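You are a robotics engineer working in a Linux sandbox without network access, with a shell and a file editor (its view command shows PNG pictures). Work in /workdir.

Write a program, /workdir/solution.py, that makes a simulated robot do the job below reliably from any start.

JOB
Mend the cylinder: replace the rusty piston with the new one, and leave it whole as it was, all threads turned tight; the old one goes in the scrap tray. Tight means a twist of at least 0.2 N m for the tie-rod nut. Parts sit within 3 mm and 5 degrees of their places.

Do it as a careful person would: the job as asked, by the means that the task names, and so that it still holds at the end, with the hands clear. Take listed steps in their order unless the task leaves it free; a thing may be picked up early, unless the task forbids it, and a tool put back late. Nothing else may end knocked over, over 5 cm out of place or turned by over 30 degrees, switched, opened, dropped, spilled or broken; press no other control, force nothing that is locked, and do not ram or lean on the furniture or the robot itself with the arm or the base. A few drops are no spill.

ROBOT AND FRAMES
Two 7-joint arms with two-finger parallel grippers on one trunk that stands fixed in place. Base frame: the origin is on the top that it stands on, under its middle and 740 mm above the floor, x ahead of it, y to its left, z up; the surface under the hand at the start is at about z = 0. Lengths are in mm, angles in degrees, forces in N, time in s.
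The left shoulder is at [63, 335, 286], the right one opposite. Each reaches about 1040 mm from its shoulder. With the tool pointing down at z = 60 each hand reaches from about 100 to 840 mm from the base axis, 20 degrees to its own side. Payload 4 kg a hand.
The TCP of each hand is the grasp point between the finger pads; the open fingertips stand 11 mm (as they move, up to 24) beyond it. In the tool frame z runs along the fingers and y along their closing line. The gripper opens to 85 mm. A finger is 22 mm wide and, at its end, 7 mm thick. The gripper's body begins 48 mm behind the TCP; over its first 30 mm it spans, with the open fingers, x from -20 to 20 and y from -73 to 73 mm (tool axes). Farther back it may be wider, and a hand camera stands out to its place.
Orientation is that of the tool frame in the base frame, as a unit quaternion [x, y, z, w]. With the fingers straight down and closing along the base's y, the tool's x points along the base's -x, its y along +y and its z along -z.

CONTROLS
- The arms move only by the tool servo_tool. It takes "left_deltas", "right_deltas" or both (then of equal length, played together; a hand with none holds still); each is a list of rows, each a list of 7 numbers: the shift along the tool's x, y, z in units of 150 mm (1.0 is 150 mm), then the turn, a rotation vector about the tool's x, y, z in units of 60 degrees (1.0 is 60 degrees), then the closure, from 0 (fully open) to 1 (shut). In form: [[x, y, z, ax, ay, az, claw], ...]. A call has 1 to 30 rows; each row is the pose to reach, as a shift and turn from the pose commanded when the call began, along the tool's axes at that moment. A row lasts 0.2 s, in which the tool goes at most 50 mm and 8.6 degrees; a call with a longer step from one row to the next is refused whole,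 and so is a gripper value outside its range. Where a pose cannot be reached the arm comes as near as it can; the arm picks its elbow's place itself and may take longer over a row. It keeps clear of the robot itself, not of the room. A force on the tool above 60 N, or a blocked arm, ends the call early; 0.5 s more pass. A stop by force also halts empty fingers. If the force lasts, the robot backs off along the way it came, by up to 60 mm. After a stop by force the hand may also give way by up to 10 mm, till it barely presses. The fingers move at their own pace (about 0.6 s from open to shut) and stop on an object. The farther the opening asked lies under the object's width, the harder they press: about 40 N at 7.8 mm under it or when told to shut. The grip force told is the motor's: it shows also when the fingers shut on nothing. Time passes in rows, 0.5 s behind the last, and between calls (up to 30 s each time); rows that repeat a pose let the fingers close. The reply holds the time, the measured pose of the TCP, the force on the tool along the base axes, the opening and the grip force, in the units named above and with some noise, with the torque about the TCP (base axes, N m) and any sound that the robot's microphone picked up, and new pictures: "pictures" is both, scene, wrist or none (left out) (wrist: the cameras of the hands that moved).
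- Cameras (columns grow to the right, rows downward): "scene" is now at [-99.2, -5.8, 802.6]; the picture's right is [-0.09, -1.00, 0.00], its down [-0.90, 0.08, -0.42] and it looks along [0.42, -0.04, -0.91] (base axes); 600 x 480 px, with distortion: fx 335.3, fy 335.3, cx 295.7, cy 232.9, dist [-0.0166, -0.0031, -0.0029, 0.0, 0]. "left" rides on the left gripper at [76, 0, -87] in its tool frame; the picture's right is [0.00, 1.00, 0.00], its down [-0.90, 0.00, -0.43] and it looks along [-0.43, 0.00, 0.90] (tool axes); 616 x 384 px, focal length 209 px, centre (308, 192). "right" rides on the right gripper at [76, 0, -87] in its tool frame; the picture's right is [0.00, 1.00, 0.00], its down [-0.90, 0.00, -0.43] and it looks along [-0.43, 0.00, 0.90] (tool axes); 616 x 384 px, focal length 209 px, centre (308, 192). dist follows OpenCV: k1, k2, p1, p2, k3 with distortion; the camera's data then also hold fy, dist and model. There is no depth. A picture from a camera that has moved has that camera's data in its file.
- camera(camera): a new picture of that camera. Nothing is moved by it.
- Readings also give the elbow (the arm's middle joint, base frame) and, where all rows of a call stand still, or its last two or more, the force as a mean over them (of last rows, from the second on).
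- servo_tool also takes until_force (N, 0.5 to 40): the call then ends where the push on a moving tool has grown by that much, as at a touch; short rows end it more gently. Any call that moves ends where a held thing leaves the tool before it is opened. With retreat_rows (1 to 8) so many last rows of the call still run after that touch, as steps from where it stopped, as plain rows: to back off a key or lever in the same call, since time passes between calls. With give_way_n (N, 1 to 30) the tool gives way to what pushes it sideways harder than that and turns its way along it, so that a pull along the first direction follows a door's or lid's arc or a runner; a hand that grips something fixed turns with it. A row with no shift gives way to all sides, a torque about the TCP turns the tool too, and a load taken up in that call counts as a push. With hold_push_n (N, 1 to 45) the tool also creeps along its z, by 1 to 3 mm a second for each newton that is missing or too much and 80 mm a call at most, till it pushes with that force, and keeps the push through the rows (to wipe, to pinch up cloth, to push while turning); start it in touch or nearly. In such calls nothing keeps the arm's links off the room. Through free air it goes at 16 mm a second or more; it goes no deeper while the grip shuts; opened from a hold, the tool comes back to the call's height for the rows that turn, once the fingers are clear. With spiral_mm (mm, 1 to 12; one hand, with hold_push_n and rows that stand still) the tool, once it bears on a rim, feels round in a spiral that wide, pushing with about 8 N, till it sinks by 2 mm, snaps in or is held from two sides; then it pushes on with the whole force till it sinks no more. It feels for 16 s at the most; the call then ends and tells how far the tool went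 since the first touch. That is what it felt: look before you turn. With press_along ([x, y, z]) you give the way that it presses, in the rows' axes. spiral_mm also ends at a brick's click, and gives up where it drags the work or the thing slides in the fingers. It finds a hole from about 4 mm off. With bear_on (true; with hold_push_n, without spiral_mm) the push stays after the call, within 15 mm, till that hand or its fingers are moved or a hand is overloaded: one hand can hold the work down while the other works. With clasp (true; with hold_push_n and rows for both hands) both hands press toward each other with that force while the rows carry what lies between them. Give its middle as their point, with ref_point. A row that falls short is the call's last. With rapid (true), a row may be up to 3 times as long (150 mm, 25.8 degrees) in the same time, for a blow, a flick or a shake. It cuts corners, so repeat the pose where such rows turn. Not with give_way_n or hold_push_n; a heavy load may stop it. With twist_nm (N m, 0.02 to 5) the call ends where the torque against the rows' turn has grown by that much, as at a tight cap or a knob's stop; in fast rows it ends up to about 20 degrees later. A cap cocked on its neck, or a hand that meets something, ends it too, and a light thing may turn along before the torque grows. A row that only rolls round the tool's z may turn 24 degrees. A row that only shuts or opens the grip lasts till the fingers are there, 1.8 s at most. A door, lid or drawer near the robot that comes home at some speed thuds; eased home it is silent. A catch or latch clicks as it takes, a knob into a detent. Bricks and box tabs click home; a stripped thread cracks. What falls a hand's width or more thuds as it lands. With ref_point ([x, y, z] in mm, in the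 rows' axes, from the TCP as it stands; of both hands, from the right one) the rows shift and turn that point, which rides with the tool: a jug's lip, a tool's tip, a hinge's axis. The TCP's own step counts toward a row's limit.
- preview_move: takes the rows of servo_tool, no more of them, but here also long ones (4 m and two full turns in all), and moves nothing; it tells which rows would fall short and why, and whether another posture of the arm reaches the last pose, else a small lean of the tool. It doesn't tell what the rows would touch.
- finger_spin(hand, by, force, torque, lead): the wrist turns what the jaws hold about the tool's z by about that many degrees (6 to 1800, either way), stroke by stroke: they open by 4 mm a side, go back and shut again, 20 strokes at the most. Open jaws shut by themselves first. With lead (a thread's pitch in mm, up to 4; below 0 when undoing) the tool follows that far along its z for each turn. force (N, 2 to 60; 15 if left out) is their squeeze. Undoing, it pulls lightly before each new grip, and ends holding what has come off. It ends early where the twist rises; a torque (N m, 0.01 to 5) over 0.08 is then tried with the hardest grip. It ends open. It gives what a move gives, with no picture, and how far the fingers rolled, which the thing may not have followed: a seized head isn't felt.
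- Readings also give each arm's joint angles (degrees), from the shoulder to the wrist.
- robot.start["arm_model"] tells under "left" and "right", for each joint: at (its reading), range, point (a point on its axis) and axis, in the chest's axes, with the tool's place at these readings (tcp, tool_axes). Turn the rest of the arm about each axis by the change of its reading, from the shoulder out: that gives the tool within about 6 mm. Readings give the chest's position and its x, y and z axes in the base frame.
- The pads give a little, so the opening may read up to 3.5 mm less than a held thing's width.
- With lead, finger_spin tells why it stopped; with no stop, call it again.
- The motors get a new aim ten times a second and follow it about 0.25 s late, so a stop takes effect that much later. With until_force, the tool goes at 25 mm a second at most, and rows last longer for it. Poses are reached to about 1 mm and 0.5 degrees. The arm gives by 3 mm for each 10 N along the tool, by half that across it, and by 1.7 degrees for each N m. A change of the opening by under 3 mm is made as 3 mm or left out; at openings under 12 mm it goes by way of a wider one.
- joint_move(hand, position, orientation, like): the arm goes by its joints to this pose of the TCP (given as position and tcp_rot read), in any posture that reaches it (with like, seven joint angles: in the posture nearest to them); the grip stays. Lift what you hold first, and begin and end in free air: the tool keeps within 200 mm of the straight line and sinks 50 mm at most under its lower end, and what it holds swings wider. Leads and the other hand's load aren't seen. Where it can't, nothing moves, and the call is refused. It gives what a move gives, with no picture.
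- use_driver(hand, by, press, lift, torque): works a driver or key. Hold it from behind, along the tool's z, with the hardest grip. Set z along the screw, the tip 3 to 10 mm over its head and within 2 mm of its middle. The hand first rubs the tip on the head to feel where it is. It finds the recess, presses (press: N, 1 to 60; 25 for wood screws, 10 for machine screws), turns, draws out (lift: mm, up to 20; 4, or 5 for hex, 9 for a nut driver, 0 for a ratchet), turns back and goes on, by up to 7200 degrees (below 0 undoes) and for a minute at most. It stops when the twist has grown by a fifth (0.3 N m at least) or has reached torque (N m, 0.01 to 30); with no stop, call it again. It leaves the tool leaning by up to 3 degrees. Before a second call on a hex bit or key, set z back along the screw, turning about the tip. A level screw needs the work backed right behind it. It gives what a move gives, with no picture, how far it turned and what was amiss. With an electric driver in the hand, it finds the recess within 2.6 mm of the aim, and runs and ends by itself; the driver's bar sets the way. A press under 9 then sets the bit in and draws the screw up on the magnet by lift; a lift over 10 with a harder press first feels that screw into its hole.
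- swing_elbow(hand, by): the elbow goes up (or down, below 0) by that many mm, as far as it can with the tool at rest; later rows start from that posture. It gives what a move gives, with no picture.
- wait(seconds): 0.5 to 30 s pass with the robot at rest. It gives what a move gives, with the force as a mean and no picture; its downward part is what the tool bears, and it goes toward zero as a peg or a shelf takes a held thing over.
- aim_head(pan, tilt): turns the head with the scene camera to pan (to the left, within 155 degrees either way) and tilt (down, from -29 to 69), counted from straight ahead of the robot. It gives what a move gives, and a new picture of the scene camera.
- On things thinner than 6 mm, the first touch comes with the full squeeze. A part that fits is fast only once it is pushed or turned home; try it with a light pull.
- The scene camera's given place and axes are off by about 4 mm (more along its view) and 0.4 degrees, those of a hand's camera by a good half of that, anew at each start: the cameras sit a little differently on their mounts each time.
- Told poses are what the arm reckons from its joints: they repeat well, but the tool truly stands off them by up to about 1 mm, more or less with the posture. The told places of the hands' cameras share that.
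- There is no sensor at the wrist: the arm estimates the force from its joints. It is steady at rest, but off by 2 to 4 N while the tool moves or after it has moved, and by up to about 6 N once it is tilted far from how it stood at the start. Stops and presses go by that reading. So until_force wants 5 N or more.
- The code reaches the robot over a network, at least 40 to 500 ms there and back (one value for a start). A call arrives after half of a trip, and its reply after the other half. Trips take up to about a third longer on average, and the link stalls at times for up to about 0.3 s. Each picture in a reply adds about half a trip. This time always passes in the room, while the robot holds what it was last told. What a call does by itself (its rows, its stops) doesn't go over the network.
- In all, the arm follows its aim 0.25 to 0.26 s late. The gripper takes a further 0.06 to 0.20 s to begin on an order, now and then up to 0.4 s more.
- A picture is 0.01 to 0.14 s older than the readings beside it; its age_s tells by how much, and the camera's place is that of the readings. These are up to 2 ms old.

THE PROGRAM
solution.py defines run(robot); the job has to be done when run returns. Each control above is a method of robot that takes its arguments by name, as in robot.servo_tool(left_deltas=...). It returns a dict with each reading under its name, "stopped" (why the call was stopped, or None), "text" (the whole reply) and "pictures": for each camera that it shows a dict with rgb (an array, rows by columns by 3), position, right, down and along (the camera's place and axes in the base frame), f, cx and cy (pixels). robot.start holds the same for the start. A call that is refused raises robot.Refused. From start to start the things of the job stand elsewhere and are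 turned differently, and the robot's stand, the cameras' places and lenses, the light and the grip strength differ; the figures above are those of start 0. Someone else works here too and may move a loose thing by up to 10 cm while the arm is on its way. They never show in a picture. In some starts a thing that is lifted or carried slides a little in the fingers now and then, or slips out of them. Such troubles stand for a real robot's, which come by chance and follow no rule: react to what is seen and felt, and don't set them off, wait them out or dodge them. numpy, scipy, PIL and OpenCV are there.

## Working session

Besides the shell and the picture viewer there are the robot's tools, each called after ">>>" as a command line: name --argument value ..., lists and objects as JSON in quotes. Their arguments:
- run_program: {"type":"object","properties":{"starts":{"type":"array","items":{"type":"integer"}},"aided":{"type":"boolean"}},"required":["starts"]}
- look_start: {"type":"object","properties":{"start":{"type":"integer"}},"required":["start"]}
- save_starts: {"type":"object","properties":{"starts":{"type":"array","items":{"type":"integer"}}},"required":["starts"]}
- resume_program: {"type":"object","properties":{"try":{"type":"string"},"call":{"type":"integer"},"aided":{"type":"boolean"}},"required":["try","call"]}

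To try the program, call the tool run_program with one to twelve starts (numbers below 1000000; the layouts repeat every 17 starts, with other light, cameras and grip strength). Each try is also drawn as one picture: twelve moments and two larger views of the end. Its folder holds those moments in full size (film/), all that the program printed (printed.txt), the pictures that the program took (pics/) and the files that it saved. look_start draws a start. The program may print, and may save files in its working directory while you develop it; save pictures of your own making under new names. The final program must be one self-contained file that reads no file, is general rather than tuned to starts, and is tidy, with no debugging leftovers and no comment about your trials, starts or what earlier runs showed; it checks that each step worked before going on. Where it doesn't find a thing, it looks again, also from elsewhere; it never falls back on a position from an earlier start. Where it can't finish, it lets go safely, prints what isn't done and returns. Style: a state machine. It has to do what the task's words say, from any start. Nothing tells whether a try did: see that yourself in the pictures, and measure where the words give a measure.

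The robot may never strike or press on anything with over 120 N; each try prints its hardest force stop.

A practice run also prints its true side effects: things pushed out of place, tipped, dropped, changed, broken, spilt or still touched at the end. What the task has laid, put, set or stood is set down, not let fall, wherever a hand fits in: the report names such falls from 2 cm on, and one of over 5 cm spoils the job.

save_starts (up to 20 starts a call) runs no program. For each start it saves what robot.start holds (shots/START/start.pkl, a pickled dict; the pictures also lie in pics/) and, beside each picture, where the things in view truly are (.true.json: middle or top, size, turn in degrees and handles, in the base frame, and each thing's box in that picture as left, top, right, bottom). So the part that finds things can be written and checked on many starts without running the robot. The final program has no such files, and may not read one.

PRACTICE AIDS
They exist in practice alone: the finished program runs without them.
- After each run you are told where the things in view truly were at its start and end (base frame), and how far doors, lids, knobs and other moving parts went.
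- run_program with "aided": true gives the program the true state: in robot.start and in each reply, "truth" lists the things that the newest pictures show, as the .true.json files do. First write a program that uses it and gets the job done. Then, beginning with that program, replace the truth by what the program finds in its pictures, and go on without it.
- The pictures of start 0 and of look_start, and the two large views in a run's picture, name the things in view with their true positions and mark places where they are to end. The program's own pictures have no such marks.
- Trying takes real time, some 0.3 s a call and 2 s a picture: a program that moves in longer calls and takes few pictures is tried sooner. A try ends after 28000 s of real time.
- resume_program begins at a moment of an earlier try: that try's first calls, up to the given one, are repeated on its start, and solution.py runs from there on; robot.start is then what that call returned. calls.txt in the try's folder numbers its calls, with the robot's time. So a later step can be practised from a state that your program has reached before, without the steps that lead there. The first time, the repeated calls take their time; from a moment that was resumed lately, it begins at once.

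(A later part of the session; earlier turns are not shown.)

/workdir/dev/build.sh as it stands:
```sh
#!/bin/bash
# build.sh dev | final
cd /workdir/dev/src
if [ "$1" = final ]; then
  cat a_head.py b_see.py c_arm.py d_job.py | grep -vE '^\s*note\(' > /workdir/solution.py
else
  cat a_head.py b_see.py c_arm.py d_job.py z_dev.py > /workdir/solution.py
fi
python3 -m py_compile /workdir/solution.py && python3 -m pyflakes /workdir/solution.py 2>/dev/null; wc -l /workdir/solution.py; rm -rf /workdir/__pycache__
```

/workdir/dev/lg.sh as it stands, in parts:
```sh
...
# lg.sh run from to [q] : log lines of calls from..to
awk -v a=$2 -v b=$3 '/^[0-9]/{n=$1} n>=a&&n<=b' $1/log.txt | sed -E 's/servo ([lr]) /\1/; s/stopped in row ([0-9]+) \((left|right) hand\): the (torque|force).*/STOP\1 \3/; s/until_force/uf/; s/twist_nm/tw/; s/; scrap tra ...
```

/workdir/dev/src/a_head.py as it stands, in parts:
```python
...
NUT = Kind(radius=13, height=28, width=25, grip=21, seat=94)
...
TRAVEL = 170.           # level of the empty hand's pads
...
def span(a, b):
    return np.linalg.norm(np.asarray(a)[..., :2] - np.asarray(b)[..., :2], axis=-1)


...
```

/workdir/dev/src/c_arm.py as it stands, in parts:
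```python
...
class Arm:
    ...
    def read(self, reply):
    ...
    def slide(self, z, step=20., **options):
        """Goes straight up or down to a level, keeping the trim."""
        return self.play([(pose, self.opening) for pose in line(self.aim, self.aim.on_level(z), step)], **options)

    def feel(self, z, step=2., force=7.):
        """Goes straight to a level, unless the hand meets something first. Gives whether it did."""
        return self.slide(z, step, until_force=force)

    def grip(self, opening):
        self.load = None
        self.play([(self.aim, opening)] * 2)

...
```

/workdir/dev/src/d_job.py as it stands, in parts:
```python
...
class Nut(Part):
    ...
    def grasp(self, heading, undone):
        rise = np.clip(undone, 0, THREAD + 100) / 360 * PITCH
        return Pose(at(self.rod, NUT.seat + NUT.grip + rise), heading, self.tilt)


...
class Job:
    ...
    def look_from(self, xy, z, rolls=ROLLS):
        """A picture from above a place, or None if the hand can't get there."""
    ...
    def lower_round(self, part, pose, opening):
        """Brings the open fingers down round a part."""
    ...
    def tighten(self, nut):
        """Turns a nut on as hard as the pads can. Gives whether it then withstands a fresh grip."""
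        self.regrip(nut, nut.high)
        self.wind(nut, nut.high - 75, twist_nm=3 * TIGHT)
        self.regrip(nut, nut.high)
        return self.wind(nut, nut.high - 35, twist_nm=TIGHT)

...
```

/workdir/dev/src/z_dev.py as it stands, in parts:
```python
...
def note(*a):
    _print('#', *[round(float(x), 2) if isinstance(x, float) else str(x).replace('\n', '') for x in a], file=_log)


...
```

View /workdir/runs/018_start55/film.png

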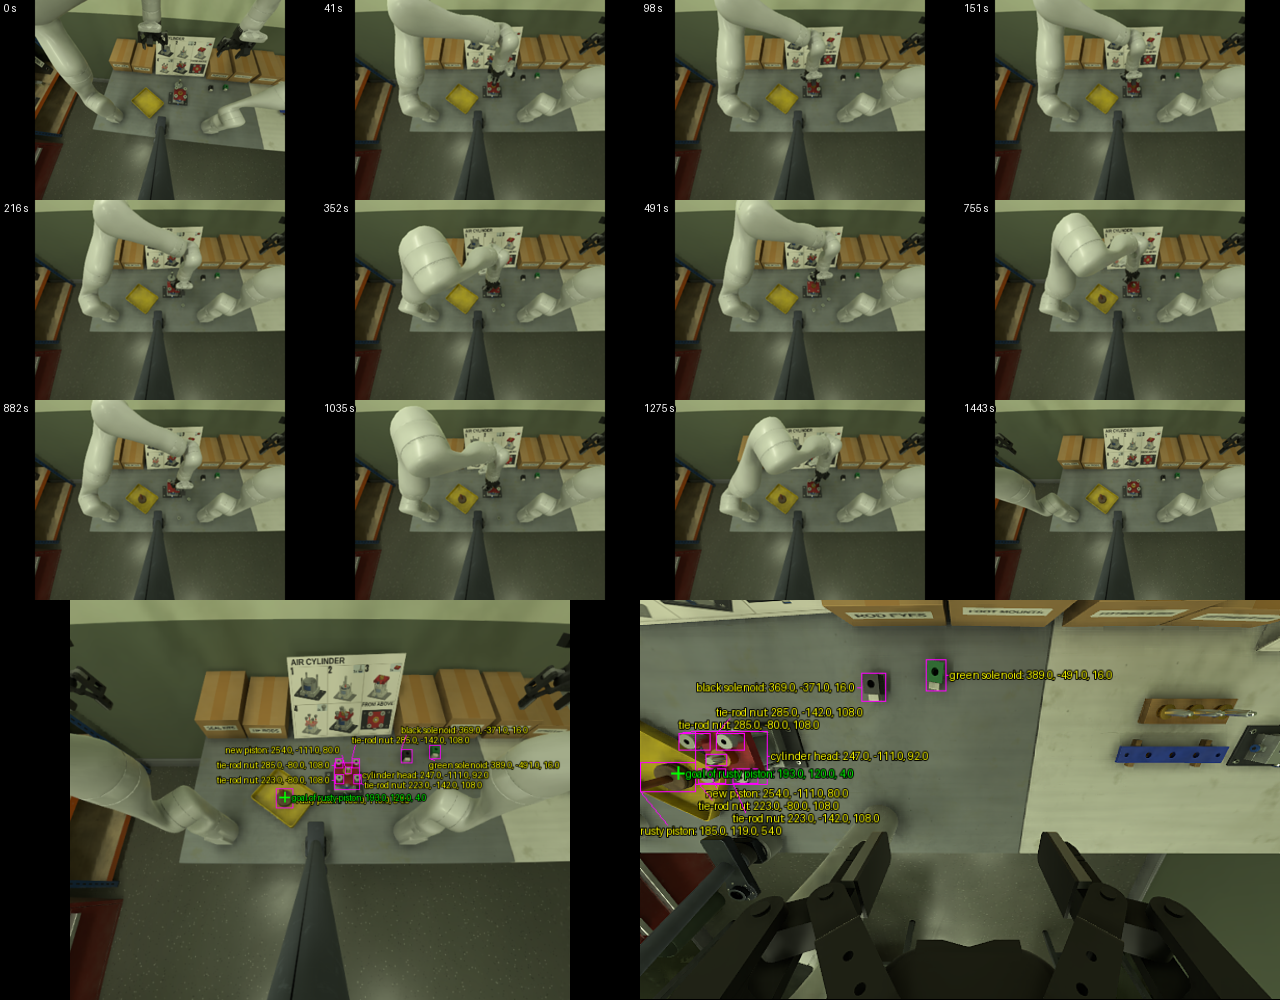

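```bash
cd /workdir; sed -n 548,650p runs/018_start55/log.txt | sed -E 's/servo ([lr]) /\1/; s/stopped in row ([0-9]+) \((left|right) hand\): the (torque|force).*/STOP\1 \3/; s/until_force/uf/; s/twist_nm/tw/; s/; scrap tray.*//; s/ t0;/;/g; s/\.0\b//g; s/ q( -?[0-9]+){7}//' | cut -c1-150; ls runs/018_start55/pics | head -30
```

```text
495 t1273.4 l n=9 o=34 p 285.8 -141.8 115.7 h45.5 t-0 c-0.1 F -1.5 2.5 -1.1 Mz 0.05 w 33.5 0.1  
496 t1274.7 l n=2 o=15 p 285.5 -141.6 115.8 h45.4 t0 c-0.3 F -2.2 3.6 -0.3 Mz 0.06 w 24.8 38.3  
497 t1276.3 ltw=0.3 n=4 o=15 p 285.7 -142 115.7 h10.3 t0.1 c-0.2 F -1.8 2 0.2 Mz -0.04 w 24.8 37.6  
498 t1278.4 l n=6 o=34 p 285.7 -141.9 116.2 h45.5 t0.1 c-0 F -2.2 3.1 0.9 Mz -0.01 w 33.5 0.1  
499 t1279.7 l n=2 o=15 p 285.6 -141.6 116.2 h45.5 t0.1 c-0 F -3.1 4.3 0.5 Mz 0.01 w 25.2 38.8  
500 t1284 ltw=0.3 n=18 o=15 p 284.2 -142.2 115.4 h-174.8 t0.1 c-0 F -3.7 1.9 1 Mz -0.06 w 25.2 39.4  
501 t1288.9 l n=20 o=34 p 285.4 -142.1 115.3 h45.6 t-0.1 c-0.2 F -0.6 3.4 -0.2 Mz -0.04 w 33.8 0.1  
502 t1290.2 l n=2 o=15 p 285.2 -141.9 115.6 h45.5 t-0.1 c-0.3 F -2 4.7 0.3 Mz -0.05 w 25.2 37.5  
503 t1292.3 ltw=0.3 n=18 o=15 p 285.3 -142.2 115.3 h-15.7 t0.1 c0 F -1.6 2.5 -0.1 Mz -0.17 w 25.2 37.9 STOP8 torque
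504 t1294.8 l n=8 o=34 p 285.8 -142.2 114.5 h46.3 t0.1 c-0 F 0.3 3.8 1.4 Mz 0 w 33.8 0  
505 t1296.1 l n=2 o=15 p 285.3 -141.7 114.9 h46.3 t0 c0.1 F -1.7 5.8 1.6 Mz 0.04 w 25.2 38.4  
506 t1298.7 ltw=0.8999999999999999 n=7 o=15 p 285.7 -142.4 114.5 h-28.8 t-0.1 c0.1 F -1.2 2.3 1.1 Mz 0.16 w 25.2 39.1  
507 t1301.4 l n=9 o=34 p 285.2 -141.9 114.4 h46.2 t-0.1 c0 F -2.4 1.8 -0.1 Mz -0.09 w 33.8 0.1  
508 t1302.7 l n=2 o=15 p 285.3 -141.9 114.8 h46.2 t-0.1 c0 F -1.8 1.3 0.2 Mz -0.03 w 24.8 37.2  
509 t1304 ltw=0.3 n=4 o=15 p 285.4 -141.9 114.6 h41.7 t-0 c-0.1 F -1.3 2.8 -0.1 Mz -0.18 w 25.2 38.3 STOP3 torque
# tight -62.19
510 t1305.3 l n=2 o=34 p 285.4 -141.8 114.6 h42.5 t-0.1 c-0.1 F -1.5 3.5 0.5 Mz -0.03 w 33.8 0.1  
511 t1306.6 l n=3 o=34 p 285.7 -141.7 171.2 h42.5 t-0.1 c-0.2 F -2.2 2 -0.4 Mz -0.17 w 33.8 0  
# STATE FIT_NUT
512 t1308.1 l n=4 o=34 p 286.1 -80.2 145.7 h48.7 t0.1 c0.2 F -0.9 3.5 1.7 Mz 0.07 w 33.8 0.2  
513 t1309 l n=1 o=34 p 285.1 -80.2 146.7 h48.5 t0.1 c0.2 F -0.9 3.3 1.8 Mz -0.08 w 33.8 0  
514 t1311.1 luf=9 n=7 o=34 p 285.1 -79.8 114.9 h48.5 t0.1 c0.2 F -0.7 1 -0.1 Mz -0.05 w 33.5 0  
515 t1312.5 l n=2 o=15 p 285.3 -79.9 114.8 h48.7 t0.1 c0.2 F -0.3 1.3 1.6 Mz 0.01 w 24.8 38.7  
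516 t1313.6 l n=2 o=15 p 285.3 -79.9 114.8 h48.7 t0.2 c0.1 F 0.1 1.3 0.1 Mz 0.03 w 24.8 37.9  
517 t1314.8 ltw=0.3 n=18 o=15 p 284.5 -80.5 114.6 h45.1 t0.1 c-0 F 0.4 0.7 0 Mz -0.21 w 25.2 39 STOP3 torque
518 t1316.5 l n=4 o=34 p 286.4 -79.3 115.5 h49 t0 c0.1 F -1.5 1.4 0.8 Mz -0.04 w 33.8 0.1  
519 t1317.8 l n=2 o=15 p 286 -79 115.6 h49 t0 c0.1 F -3.1 2.2 0.8 Mz -0.01 w 24.8 37.9  
520 t1320.3 ltw=0.8999999999999999 n=7 o=15 p 286 -80.7 114.8 h-25.9 t0.2 c0.1 F -1.9 0.2 -0.1 Mz 0.22 w 25.2 38.1  
521 t1323 l n=9 o=34 p 285.9 -79.3 114.9 h49.3 t0.2 c0.2 F -0.6 2.1 0.5 Mz -0.02 w 33.5 0.1  
522 t1324.3 l n=2 o=15 p 285.9 -79.1 114.8 h49.3 t0.2 c0.2 F -1.4 2.8 2.2 Mz 0.06 w 24.8 38.1  
523 t1325.6 ltw=0.3 n=4 o=15 p 285.9 -79.1 114.6 h47.2 t0.2 c0.2 F -0.9 2 1.7 Mz -0.19 w 25.2 39 STOP3 torque
# tight -80.25
524 t1326.9 l n=2 o=34 p 285.9 -79.1 114.5 h47.3 t0.2 c0.2 F -0.5 2.1 1.1 Mz -0.04 w 33.8 0  
525 t1328.2 l n=3 o=34 p 286.3 -79.1 170.3 h47.3 t0.3 c0 F -1.4 2.3 -0.5 Mz -0.1 w 33.8 0  
# STATE FIT_NUT
526 t1329.9 l n=5 o=34 p 222.9 -142.3 146.6 h39 t0.2 c0.2 F -1.3 3 1.9 Mz -0.01 w 33.8 0.1  
527 t1330.8 l n=1 o=34 p 223.3 -142.2 147.2 h39 t0.1 c0.1 F -2.4 3.9 2 Mz 0.02 w 33.8 0  
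528 t1332.9 luf=9 n=7 o=34 p 223.6 -142.4 114.9 h39 t0.2 c0.2 F 0 1.3 -0.8 Mz -0.01 w 33.8 0  
529 t1334.5 l n=2 o=15 p 223.2 -142.1 115.3 h39 t-0.2 c-0.2 F -4.1 5.7 1.8 Mz -0.18 w 25.2 38.9  
530 t1335.6 l n=2 o=15 p 223.2 -142.1 115.3 h38.9 t-0.2 c-0.2 F -2.9 4.5 -0.4 Mz -0.06 w 25.2 39.5  
531 t1337 ltw=0.3 n=18 o=15 p 222.8 -142.2 115.3 h25 t-0.2 c0 F -1.6 4.6 1.2 Mz -0.35 w 24.5 37.1 STOP4 torque
532 t1338.9 l n=5 o=34 p 223 -142.8 115 h39.6 t0 c0.5 F -1.9 3.2 0.8 Mz -0.08 w 34.6 0.1  
533 t1340.2 l n=2 o=15 p 222.4 -142.7 114.6 h39.7 t0.4 c0.2 F -4.4 5.4 0.8 Mz -0.02 w 25.2 40.1  
534 t1343.5 ltw=0.8999999999999999 n=7 o=15 p 223.4 -142.3 114.6 h-35.1 t0 c0.4 F -0.5 2.9 0.5 Mz -0.16 w 24.8 38.7  
535 t1347.1 l n=9 o=34 p 223.5 -143.3 114.6 h39.6 t-0.1 c0 F -1.4 2.3 0.2 Mz -0.02 w 34.6 0.1  
536 t1348.7 l n=2 o=15 p 222.7 -142.6 114.7 h39.8 t-0.2 c0.2 F -2 4.8 1.7 Mz 0.07 w 25.2 40.4  
537 t1350.2 ltw=0.3 n=4 o=15 p 224.1 -141.9 114.5 h20.2 t-0.1 c0.2 F -2 4.2 -0.5 Mz -0.04 w 24.5 39 STOP4 torque
# tight -108.08
538 t1351.5 l n=2 o=34 p 223.1 -141.8 114.7 h20.2 t-0.1 c0.2 F -1 2.5 0.3 Mz -0.07 w 34.6 0.1  
539 t1352.9 l n=3 o=34 p 223.4 -141.8 170 h20.2 t-0.1 c0.2 F -1.4 4 -0.8 Mz -0.1 w 34.6 0.1  
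# STATE FIT_NUT
540 t1354.6 l n=5 o=34 p 223 -80.5 147 h41.9 t0.1 c0.1 F -1.9 4.1 2.4 Mz 0.16 w 34.6 0.1  
541 t1356.7 luf=9 n=7 o=34 p 222.8 -80.9 114.9 h41.9 t0.1 c0.1 F -2.3 3.5 1.1 Mz 0.15 w 34.6 0.1  
542 t1358.2 l n=2 o=15 p 222.6 -80.7 114.9 h41.9 t0.1 c0.2 F -4.6 5.1 4.1 Mz 0.05 w 25.2 35.8  
543 t1359.3 l n=2 o=15 p 222.6 -80.7 114.8 h41.9 t0.1 c0.1 F -3.9 4.4 1.8 Mz 0.09 w 25.2 36.5  
544 t1360.8 ltw=0.3 n=18 o=15 p 223.1 -80 114.8 h21 t0 c0.2 F -1.4 4.4 0 Mz -0.06 w 24.8 35.4 STOP5 torque
545 t1363 l n=5 o=34 p 222.8 -80.5 114.3 h41.6 t0 c0.1 F -1.4 3.2 0.6 Mz 0.02 w 33.5 0  
546 t1364.6 l n=2 o=15 p 222.7 -80.4 114.5 h41.5 t0 c0.1 F -2.4 4.5 2 Mz 0 w 25.2 39.6  
547 t1367.2 ltw=0.8999999999999999 n=7 o=15 p 223.6 -80.4 114.4 h-32.8 t0 c0.3 F -0.7 3.7 -0.4 Mz 0.07 w 24.5 38.3  
548 t1369.9 l n=9 o=34 p 223.2 -80.1 115.1 h41.9 t0 c-0.3 F -2.2 1.6 0.4 Mz -0.14 w 34.6 0.1  
549 t1371.4 l n=2 o=15 p 223.1 -80 115.1 h41.8 t-0 c-0.1 F -2.5 2.9 0.2 Mz -0.05 w 25.2 36.4  
550 t1373.1 ltw=0.3 n=4 o=15 p 223.5 -79.9 115 h25.8 t0 c0.1 F -2.2 5.3 -0.5 Mz -0.39 w 24.5 34 STOP3 torque
# tight -111.66
551 t1374.4 l n=2 o=34 p 223.4 -79.9 114.9 h26.5 t0 c0.1 F -2.1 3.8 -0.3 Mz -0.13 w 34.6 0.2  
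552 t1375.8 l n=3 o=34 p 223.6 -79.4 170.4 h26.5 t-0 c0 F -1.9 3.9 -1.3 Mz -0.15 w 34.6 0.1  
# STATE FIT_NUT
553 t1377.6 l n=5 o=34 p 285.2 -143.2 146.6 h45.3 t0.2 c0.2 F -2 4.6 -0.2 Mz -0.04 w 34.6 0.1  
554 t1378.6 l n=1 o=34 p 285.1 -142.1 146.5 h45.3 t0.2 c0.2 F -2.1 5 -0.1 Mz 0.04 w 34.6 0.2  
555 t1380.7 luf=9 n=7 o=34 p 285.3 -142.1 114.6 h45.3 t0.2 c0.2 F -3.5 2.9 0.7 Mz 0.05 w 34.6 0  
556 t1382.2 l n=2 o=15 p 285.1 -142 114.6 h45.4 t-0 c-0.1 F -3.7 4.3 0.3 Mz 0.1 w 24.8 38.7  
557 t1383.3 l n=2 o=15 p 285.1 -142 114.6 h45.6 t-0.2 c-0.1 F -2.8 2.7 0.5 Mz 0.17 w 24.8 38.2  
558 t1390.5 ltw=0.3 n=18 o=15 p 285.4 -142.1 114.4 h-174 t0.1 c0.1 F 0.2 4.9 0.9 Mz 0.22 w 25.2 40.7  
559 t1395.6 l n=20 o=34 p 285.6 -142.1 114.5 h45.5 t-0.1 c0.2 F -1.7 4 1.2 Mz -0.02 w 33.8 0  
560 t1397.1 l n=2 o=15 p 285.3 -141.9 114.8 h45.5 t-0.1 c0.2 F -2.1 3.3 1.2 Mz 0.05 w 24.8 37  
561 t1398.3 ltw=0.3 n=18 o=15 p 284.9 -142.3 114.6 h43.4 t-0 c0.3 F -1.1 4.8 0.3 Mz -0.02 w 24.8 37.2 STOP3 torque
562 t1400.2 l n=4 o=34 p 286.2 -142.5 115.3 h45.9 t-0.1 c0 F -1.9 3.5 0.3 Mz 0.03 w 33.5 0.1  
563 t1401.8 l n=2 o=15 p 285.1 -142 115.6 h45.9 t-0.1 c0.3 F -2.5 5.1 -0.1 Mz 0.09 w 24.8 37.9  
564 t1403.9 ltw=0.8999999999999999 n=7 o=15 p 285.8 -142.4 115.1 h-29 t0.2 c0.2 F -2.9 4.2 0.6 Mz 0.1 w 25.2 39.8  
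565 t1406.8 l n=9 o=34 p 285.4 -142.1 114.8 h45.9 t0 c-0.3 F -1.6 1.8 1.8 Mz 0.06 w 33.8 0  
566 t1408.3 l n=2 o=15 p 285.2 -141.9 115 h45.9 t-0 c-0.1 F -2.2 1.6 2 Mz 0.2 w 24.5 36.9  
567 t1410.2 ltw=0.3 n=4 o=15 p 286.2 -142 114.6 h11.4 t-0 c0 F 0.4 2.2 0.5 Mz 0.32 w 24.8 37.2  
568 t1412.3 l n=6 o=34 p 285.8 -142.5 115 h45.6 t0 c-0.3 F -1.8 3.4 -0.7 Mz -0.08 w 33.5 0  
569 t1413.9 l n=2 o=15 p 285.3 -141.8 115.2 h45.6 t0 c0.1 F -3.8 5.8 -0.8 Mz -0.03 w 24.5 37.8  
570 t1415.1 ltw=0.3 n=18 o=15 p 285.4 -141.6 115 h44 t0 c0.1 F -1.8 4 1.2 Mz -0.1 w 24.8 38.4 STOP3 torque
571 t1416.2 l n=2 o=15 p 285.4 -141.7 115 h44.3 t-0 c0.3 F -1.9 3.9 1.7 Mz -0.05 w 24.8 37.5  
572 t1418.3 ltw=0.8999999999999999 n=7 o=15 p 285.4 -142.5 114.8 h-29.1 t-0 c0.1 F -0.1 3.1 0.9 Mz 0.09 w 25.2 39.3  
573 t1421 l n=9 o=34 p 285 -142.8 114.8 h45.4 t0 c-0.3 F -0.8 3.2 2.1 Mz -0.1 w 33.8 0  
574 t1422.3 l n=2 o=15 p 284.8 -142.3 114.9 h45.8 t-0 c-0.1 F -1.8 4.7 2.2 Mz -0.05 w 24.5 36.9  
575 t1423.5 ltw=0.3 n=4 o=15 p 285.6 -141.6 114.8 h44.4 t-0 c0 F -1.5 3.9 0.6 Mz -0.19 w 24.8 36.7 STOP3 torque
# tight -408.23
576 t1424.8 l n=2 o=34 p 285 -142.2 115 h44.5 t-0 c0 F -2.2 2.1 0.5 Mz -0.05 w 34.6 0  
577 t1426.1 l n=3 o=34 p 284.4 -141.7 170.2 h44.5 t0.1 c-0 F -3.2 2.2 -0.1 Mz -0.17 w 34.6 0.1  
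# STATE INSPECT
578 preview l  n=5 o=50 ok
579 t1430.4 l n=17 o=50 p 255.4 -111.8 190.3 h-66.1 t0.2 c-0.1 F -2 2.7 -1.2 Mz -0.14 w 50.4 0  
580 camera camera=left
  T new 254,-111,80 y-160; head 247,-111,92 y-91; nut 223,-80,108 y-78; nut 223,-142,108 y-83; nut 285,-80,108 y-169; nut 285,-142,108 y2; rusty 185,1
# nuts [np.float64(0.2816024076582561), np.float64(0.1555447631779534), np.float64(0.1605232115845462), np.float64(0.20221635858570716)]
581 preview l  n=4 o=50 ok
582 t1433.5 l n=9 o=50 p 186 118.1 200.1 h-59.5 t-0.1 c-0.2 F -1.4 2.7 -0.7 Mz -0.08 w 50.4 0.2  
583 camera camera=left
  T new 254,-111,80 y-160; head 247,-111,92 y-91; nut 223,-80,108 y-78; nut 223,-142,108 y-83; nut 285,-80,108 y-169; nut 285,-142,108 y2; rusty 185,1
# old [186.01 118.22] (array([186.14, 118.99]), 0)
000_left.json
000_left.png
000_right.json
000_right.png
000_scene.json
000_scene.png
007_scene.json
007_scene.png
008_left.json
008_left.png
009_right.json
009_right.png
013_left.json
013_left.png
017_left.json
017_left.png
021_left.json
021_left.png
025_left.json
025_left.png
028_left.json
028_left.png
032_left.json
032_left.png
280_left.json
280_left.png
290_left.json
290_left.png
292_left.json
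292_left.png
```

```bash
cd /workdir; cat >> dev/src/z_dev.py <<'E'


def _yaws(job):
    r = job.robot.camera(camera=job.arm.name)
    out = []
    for nut in job.nuts:
        T = [t for t in r.get('truth', []) if 'nut' in t['name'] and span(t['centre'], nut.rod) < 5]
        out.append(T[0].get('yaw') if T else None)
    return out


_inspect, _fit_nut = Job.inspect, Job.fit_nut


def _fit_nut_logged(self):
    _fit_nut(self)
    if min(n.tightened for n in self.nuts) >= 1 and len({n.tightened for n in self.nuts}) == 1 and 'truth' in self.robot.start:
        self.look_from(self.centre, TRAVEL + 20)
        note('yaws', *_yaws(self))


def _inspect_checked(self):
    if 'truth' in self.robot.start and not getattr(self, 'spun', False):
        self.spun = True
        arm = self.arm
        for nut in self.nuts:
            if nut.tilt == 0:
                self.lower_round(nut, nut.grasp((nut.high + nut.low) / 2, 0), NUT.width + 9)
                r = self.robot.finger_spin(hand=arm.name, by=60, force=40, torque=.25)
                arm.read(r); arm.aim, arm.opening = arm.pose, NUT.width + 9
                arm.grip(NUT.width + 9)
                arm.slide(TRAVEL)
        self.look_from(self.centre, TRAVEL + 20)
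        note('spun', *_yaws(self))
    _inspect(self)


Job.inspect, Job.fit_nut = _inspect_checked, _fit_nut_logged
E
dev/build.sh dev; grep -h "finger_spin\|finge" runs/016_start51/log.txt runs/016_start51/calls.txt | head -8 | cut -c1-330
```

```text
1333 /workdir/solution.py
105 t903.7 finge l by=60 force=40 torque=0.3 lead=1.25 p 285.6 -80.0 115.5 h-68.8 t-0.0 c-0.2 F 1.2 -1.2 0.5 Mz 0.06 w 37.4 0.0 q 85 36 38 98 -26 54 31 the twist at the wrist rose to the torqu fingers rolled: 1.0 | strokes: 2
107 t911.3 finge l by=60 force=40 torque=0.5 lead=1.25 p 285.9 -80.5 115.0 h-128.5 t0.0 c0.1 F 0.0 -1.2 -0.9 Mz 0.03 w 37.1 0.1 q 58 32 -3 97 2 49 65  fingers rolled: 60.0 | strokes: 1
487 903.7 s finger_spin
489 911.3 s finger_spin
```

View /workdir/runs/018_start55/pics/013_left.png

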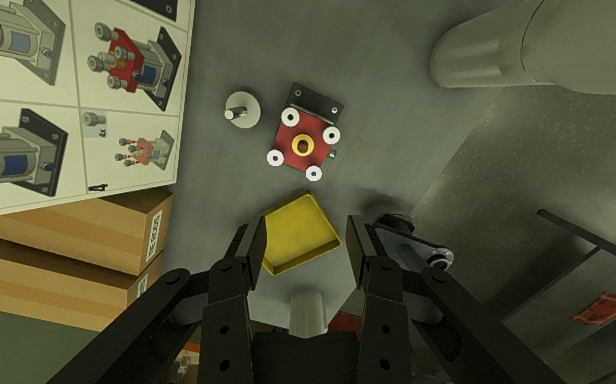

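```bash
cd /workdir; python3 - <<'E'
from PIL import Image
im=Image.open('runs/018_start55/pics/007_scene.png').crop((250,50,420,175)).resize((1190,875),Image.LANCZOS); im.save('/tmp/leaf.png')
E
```

```text
(no output)
```

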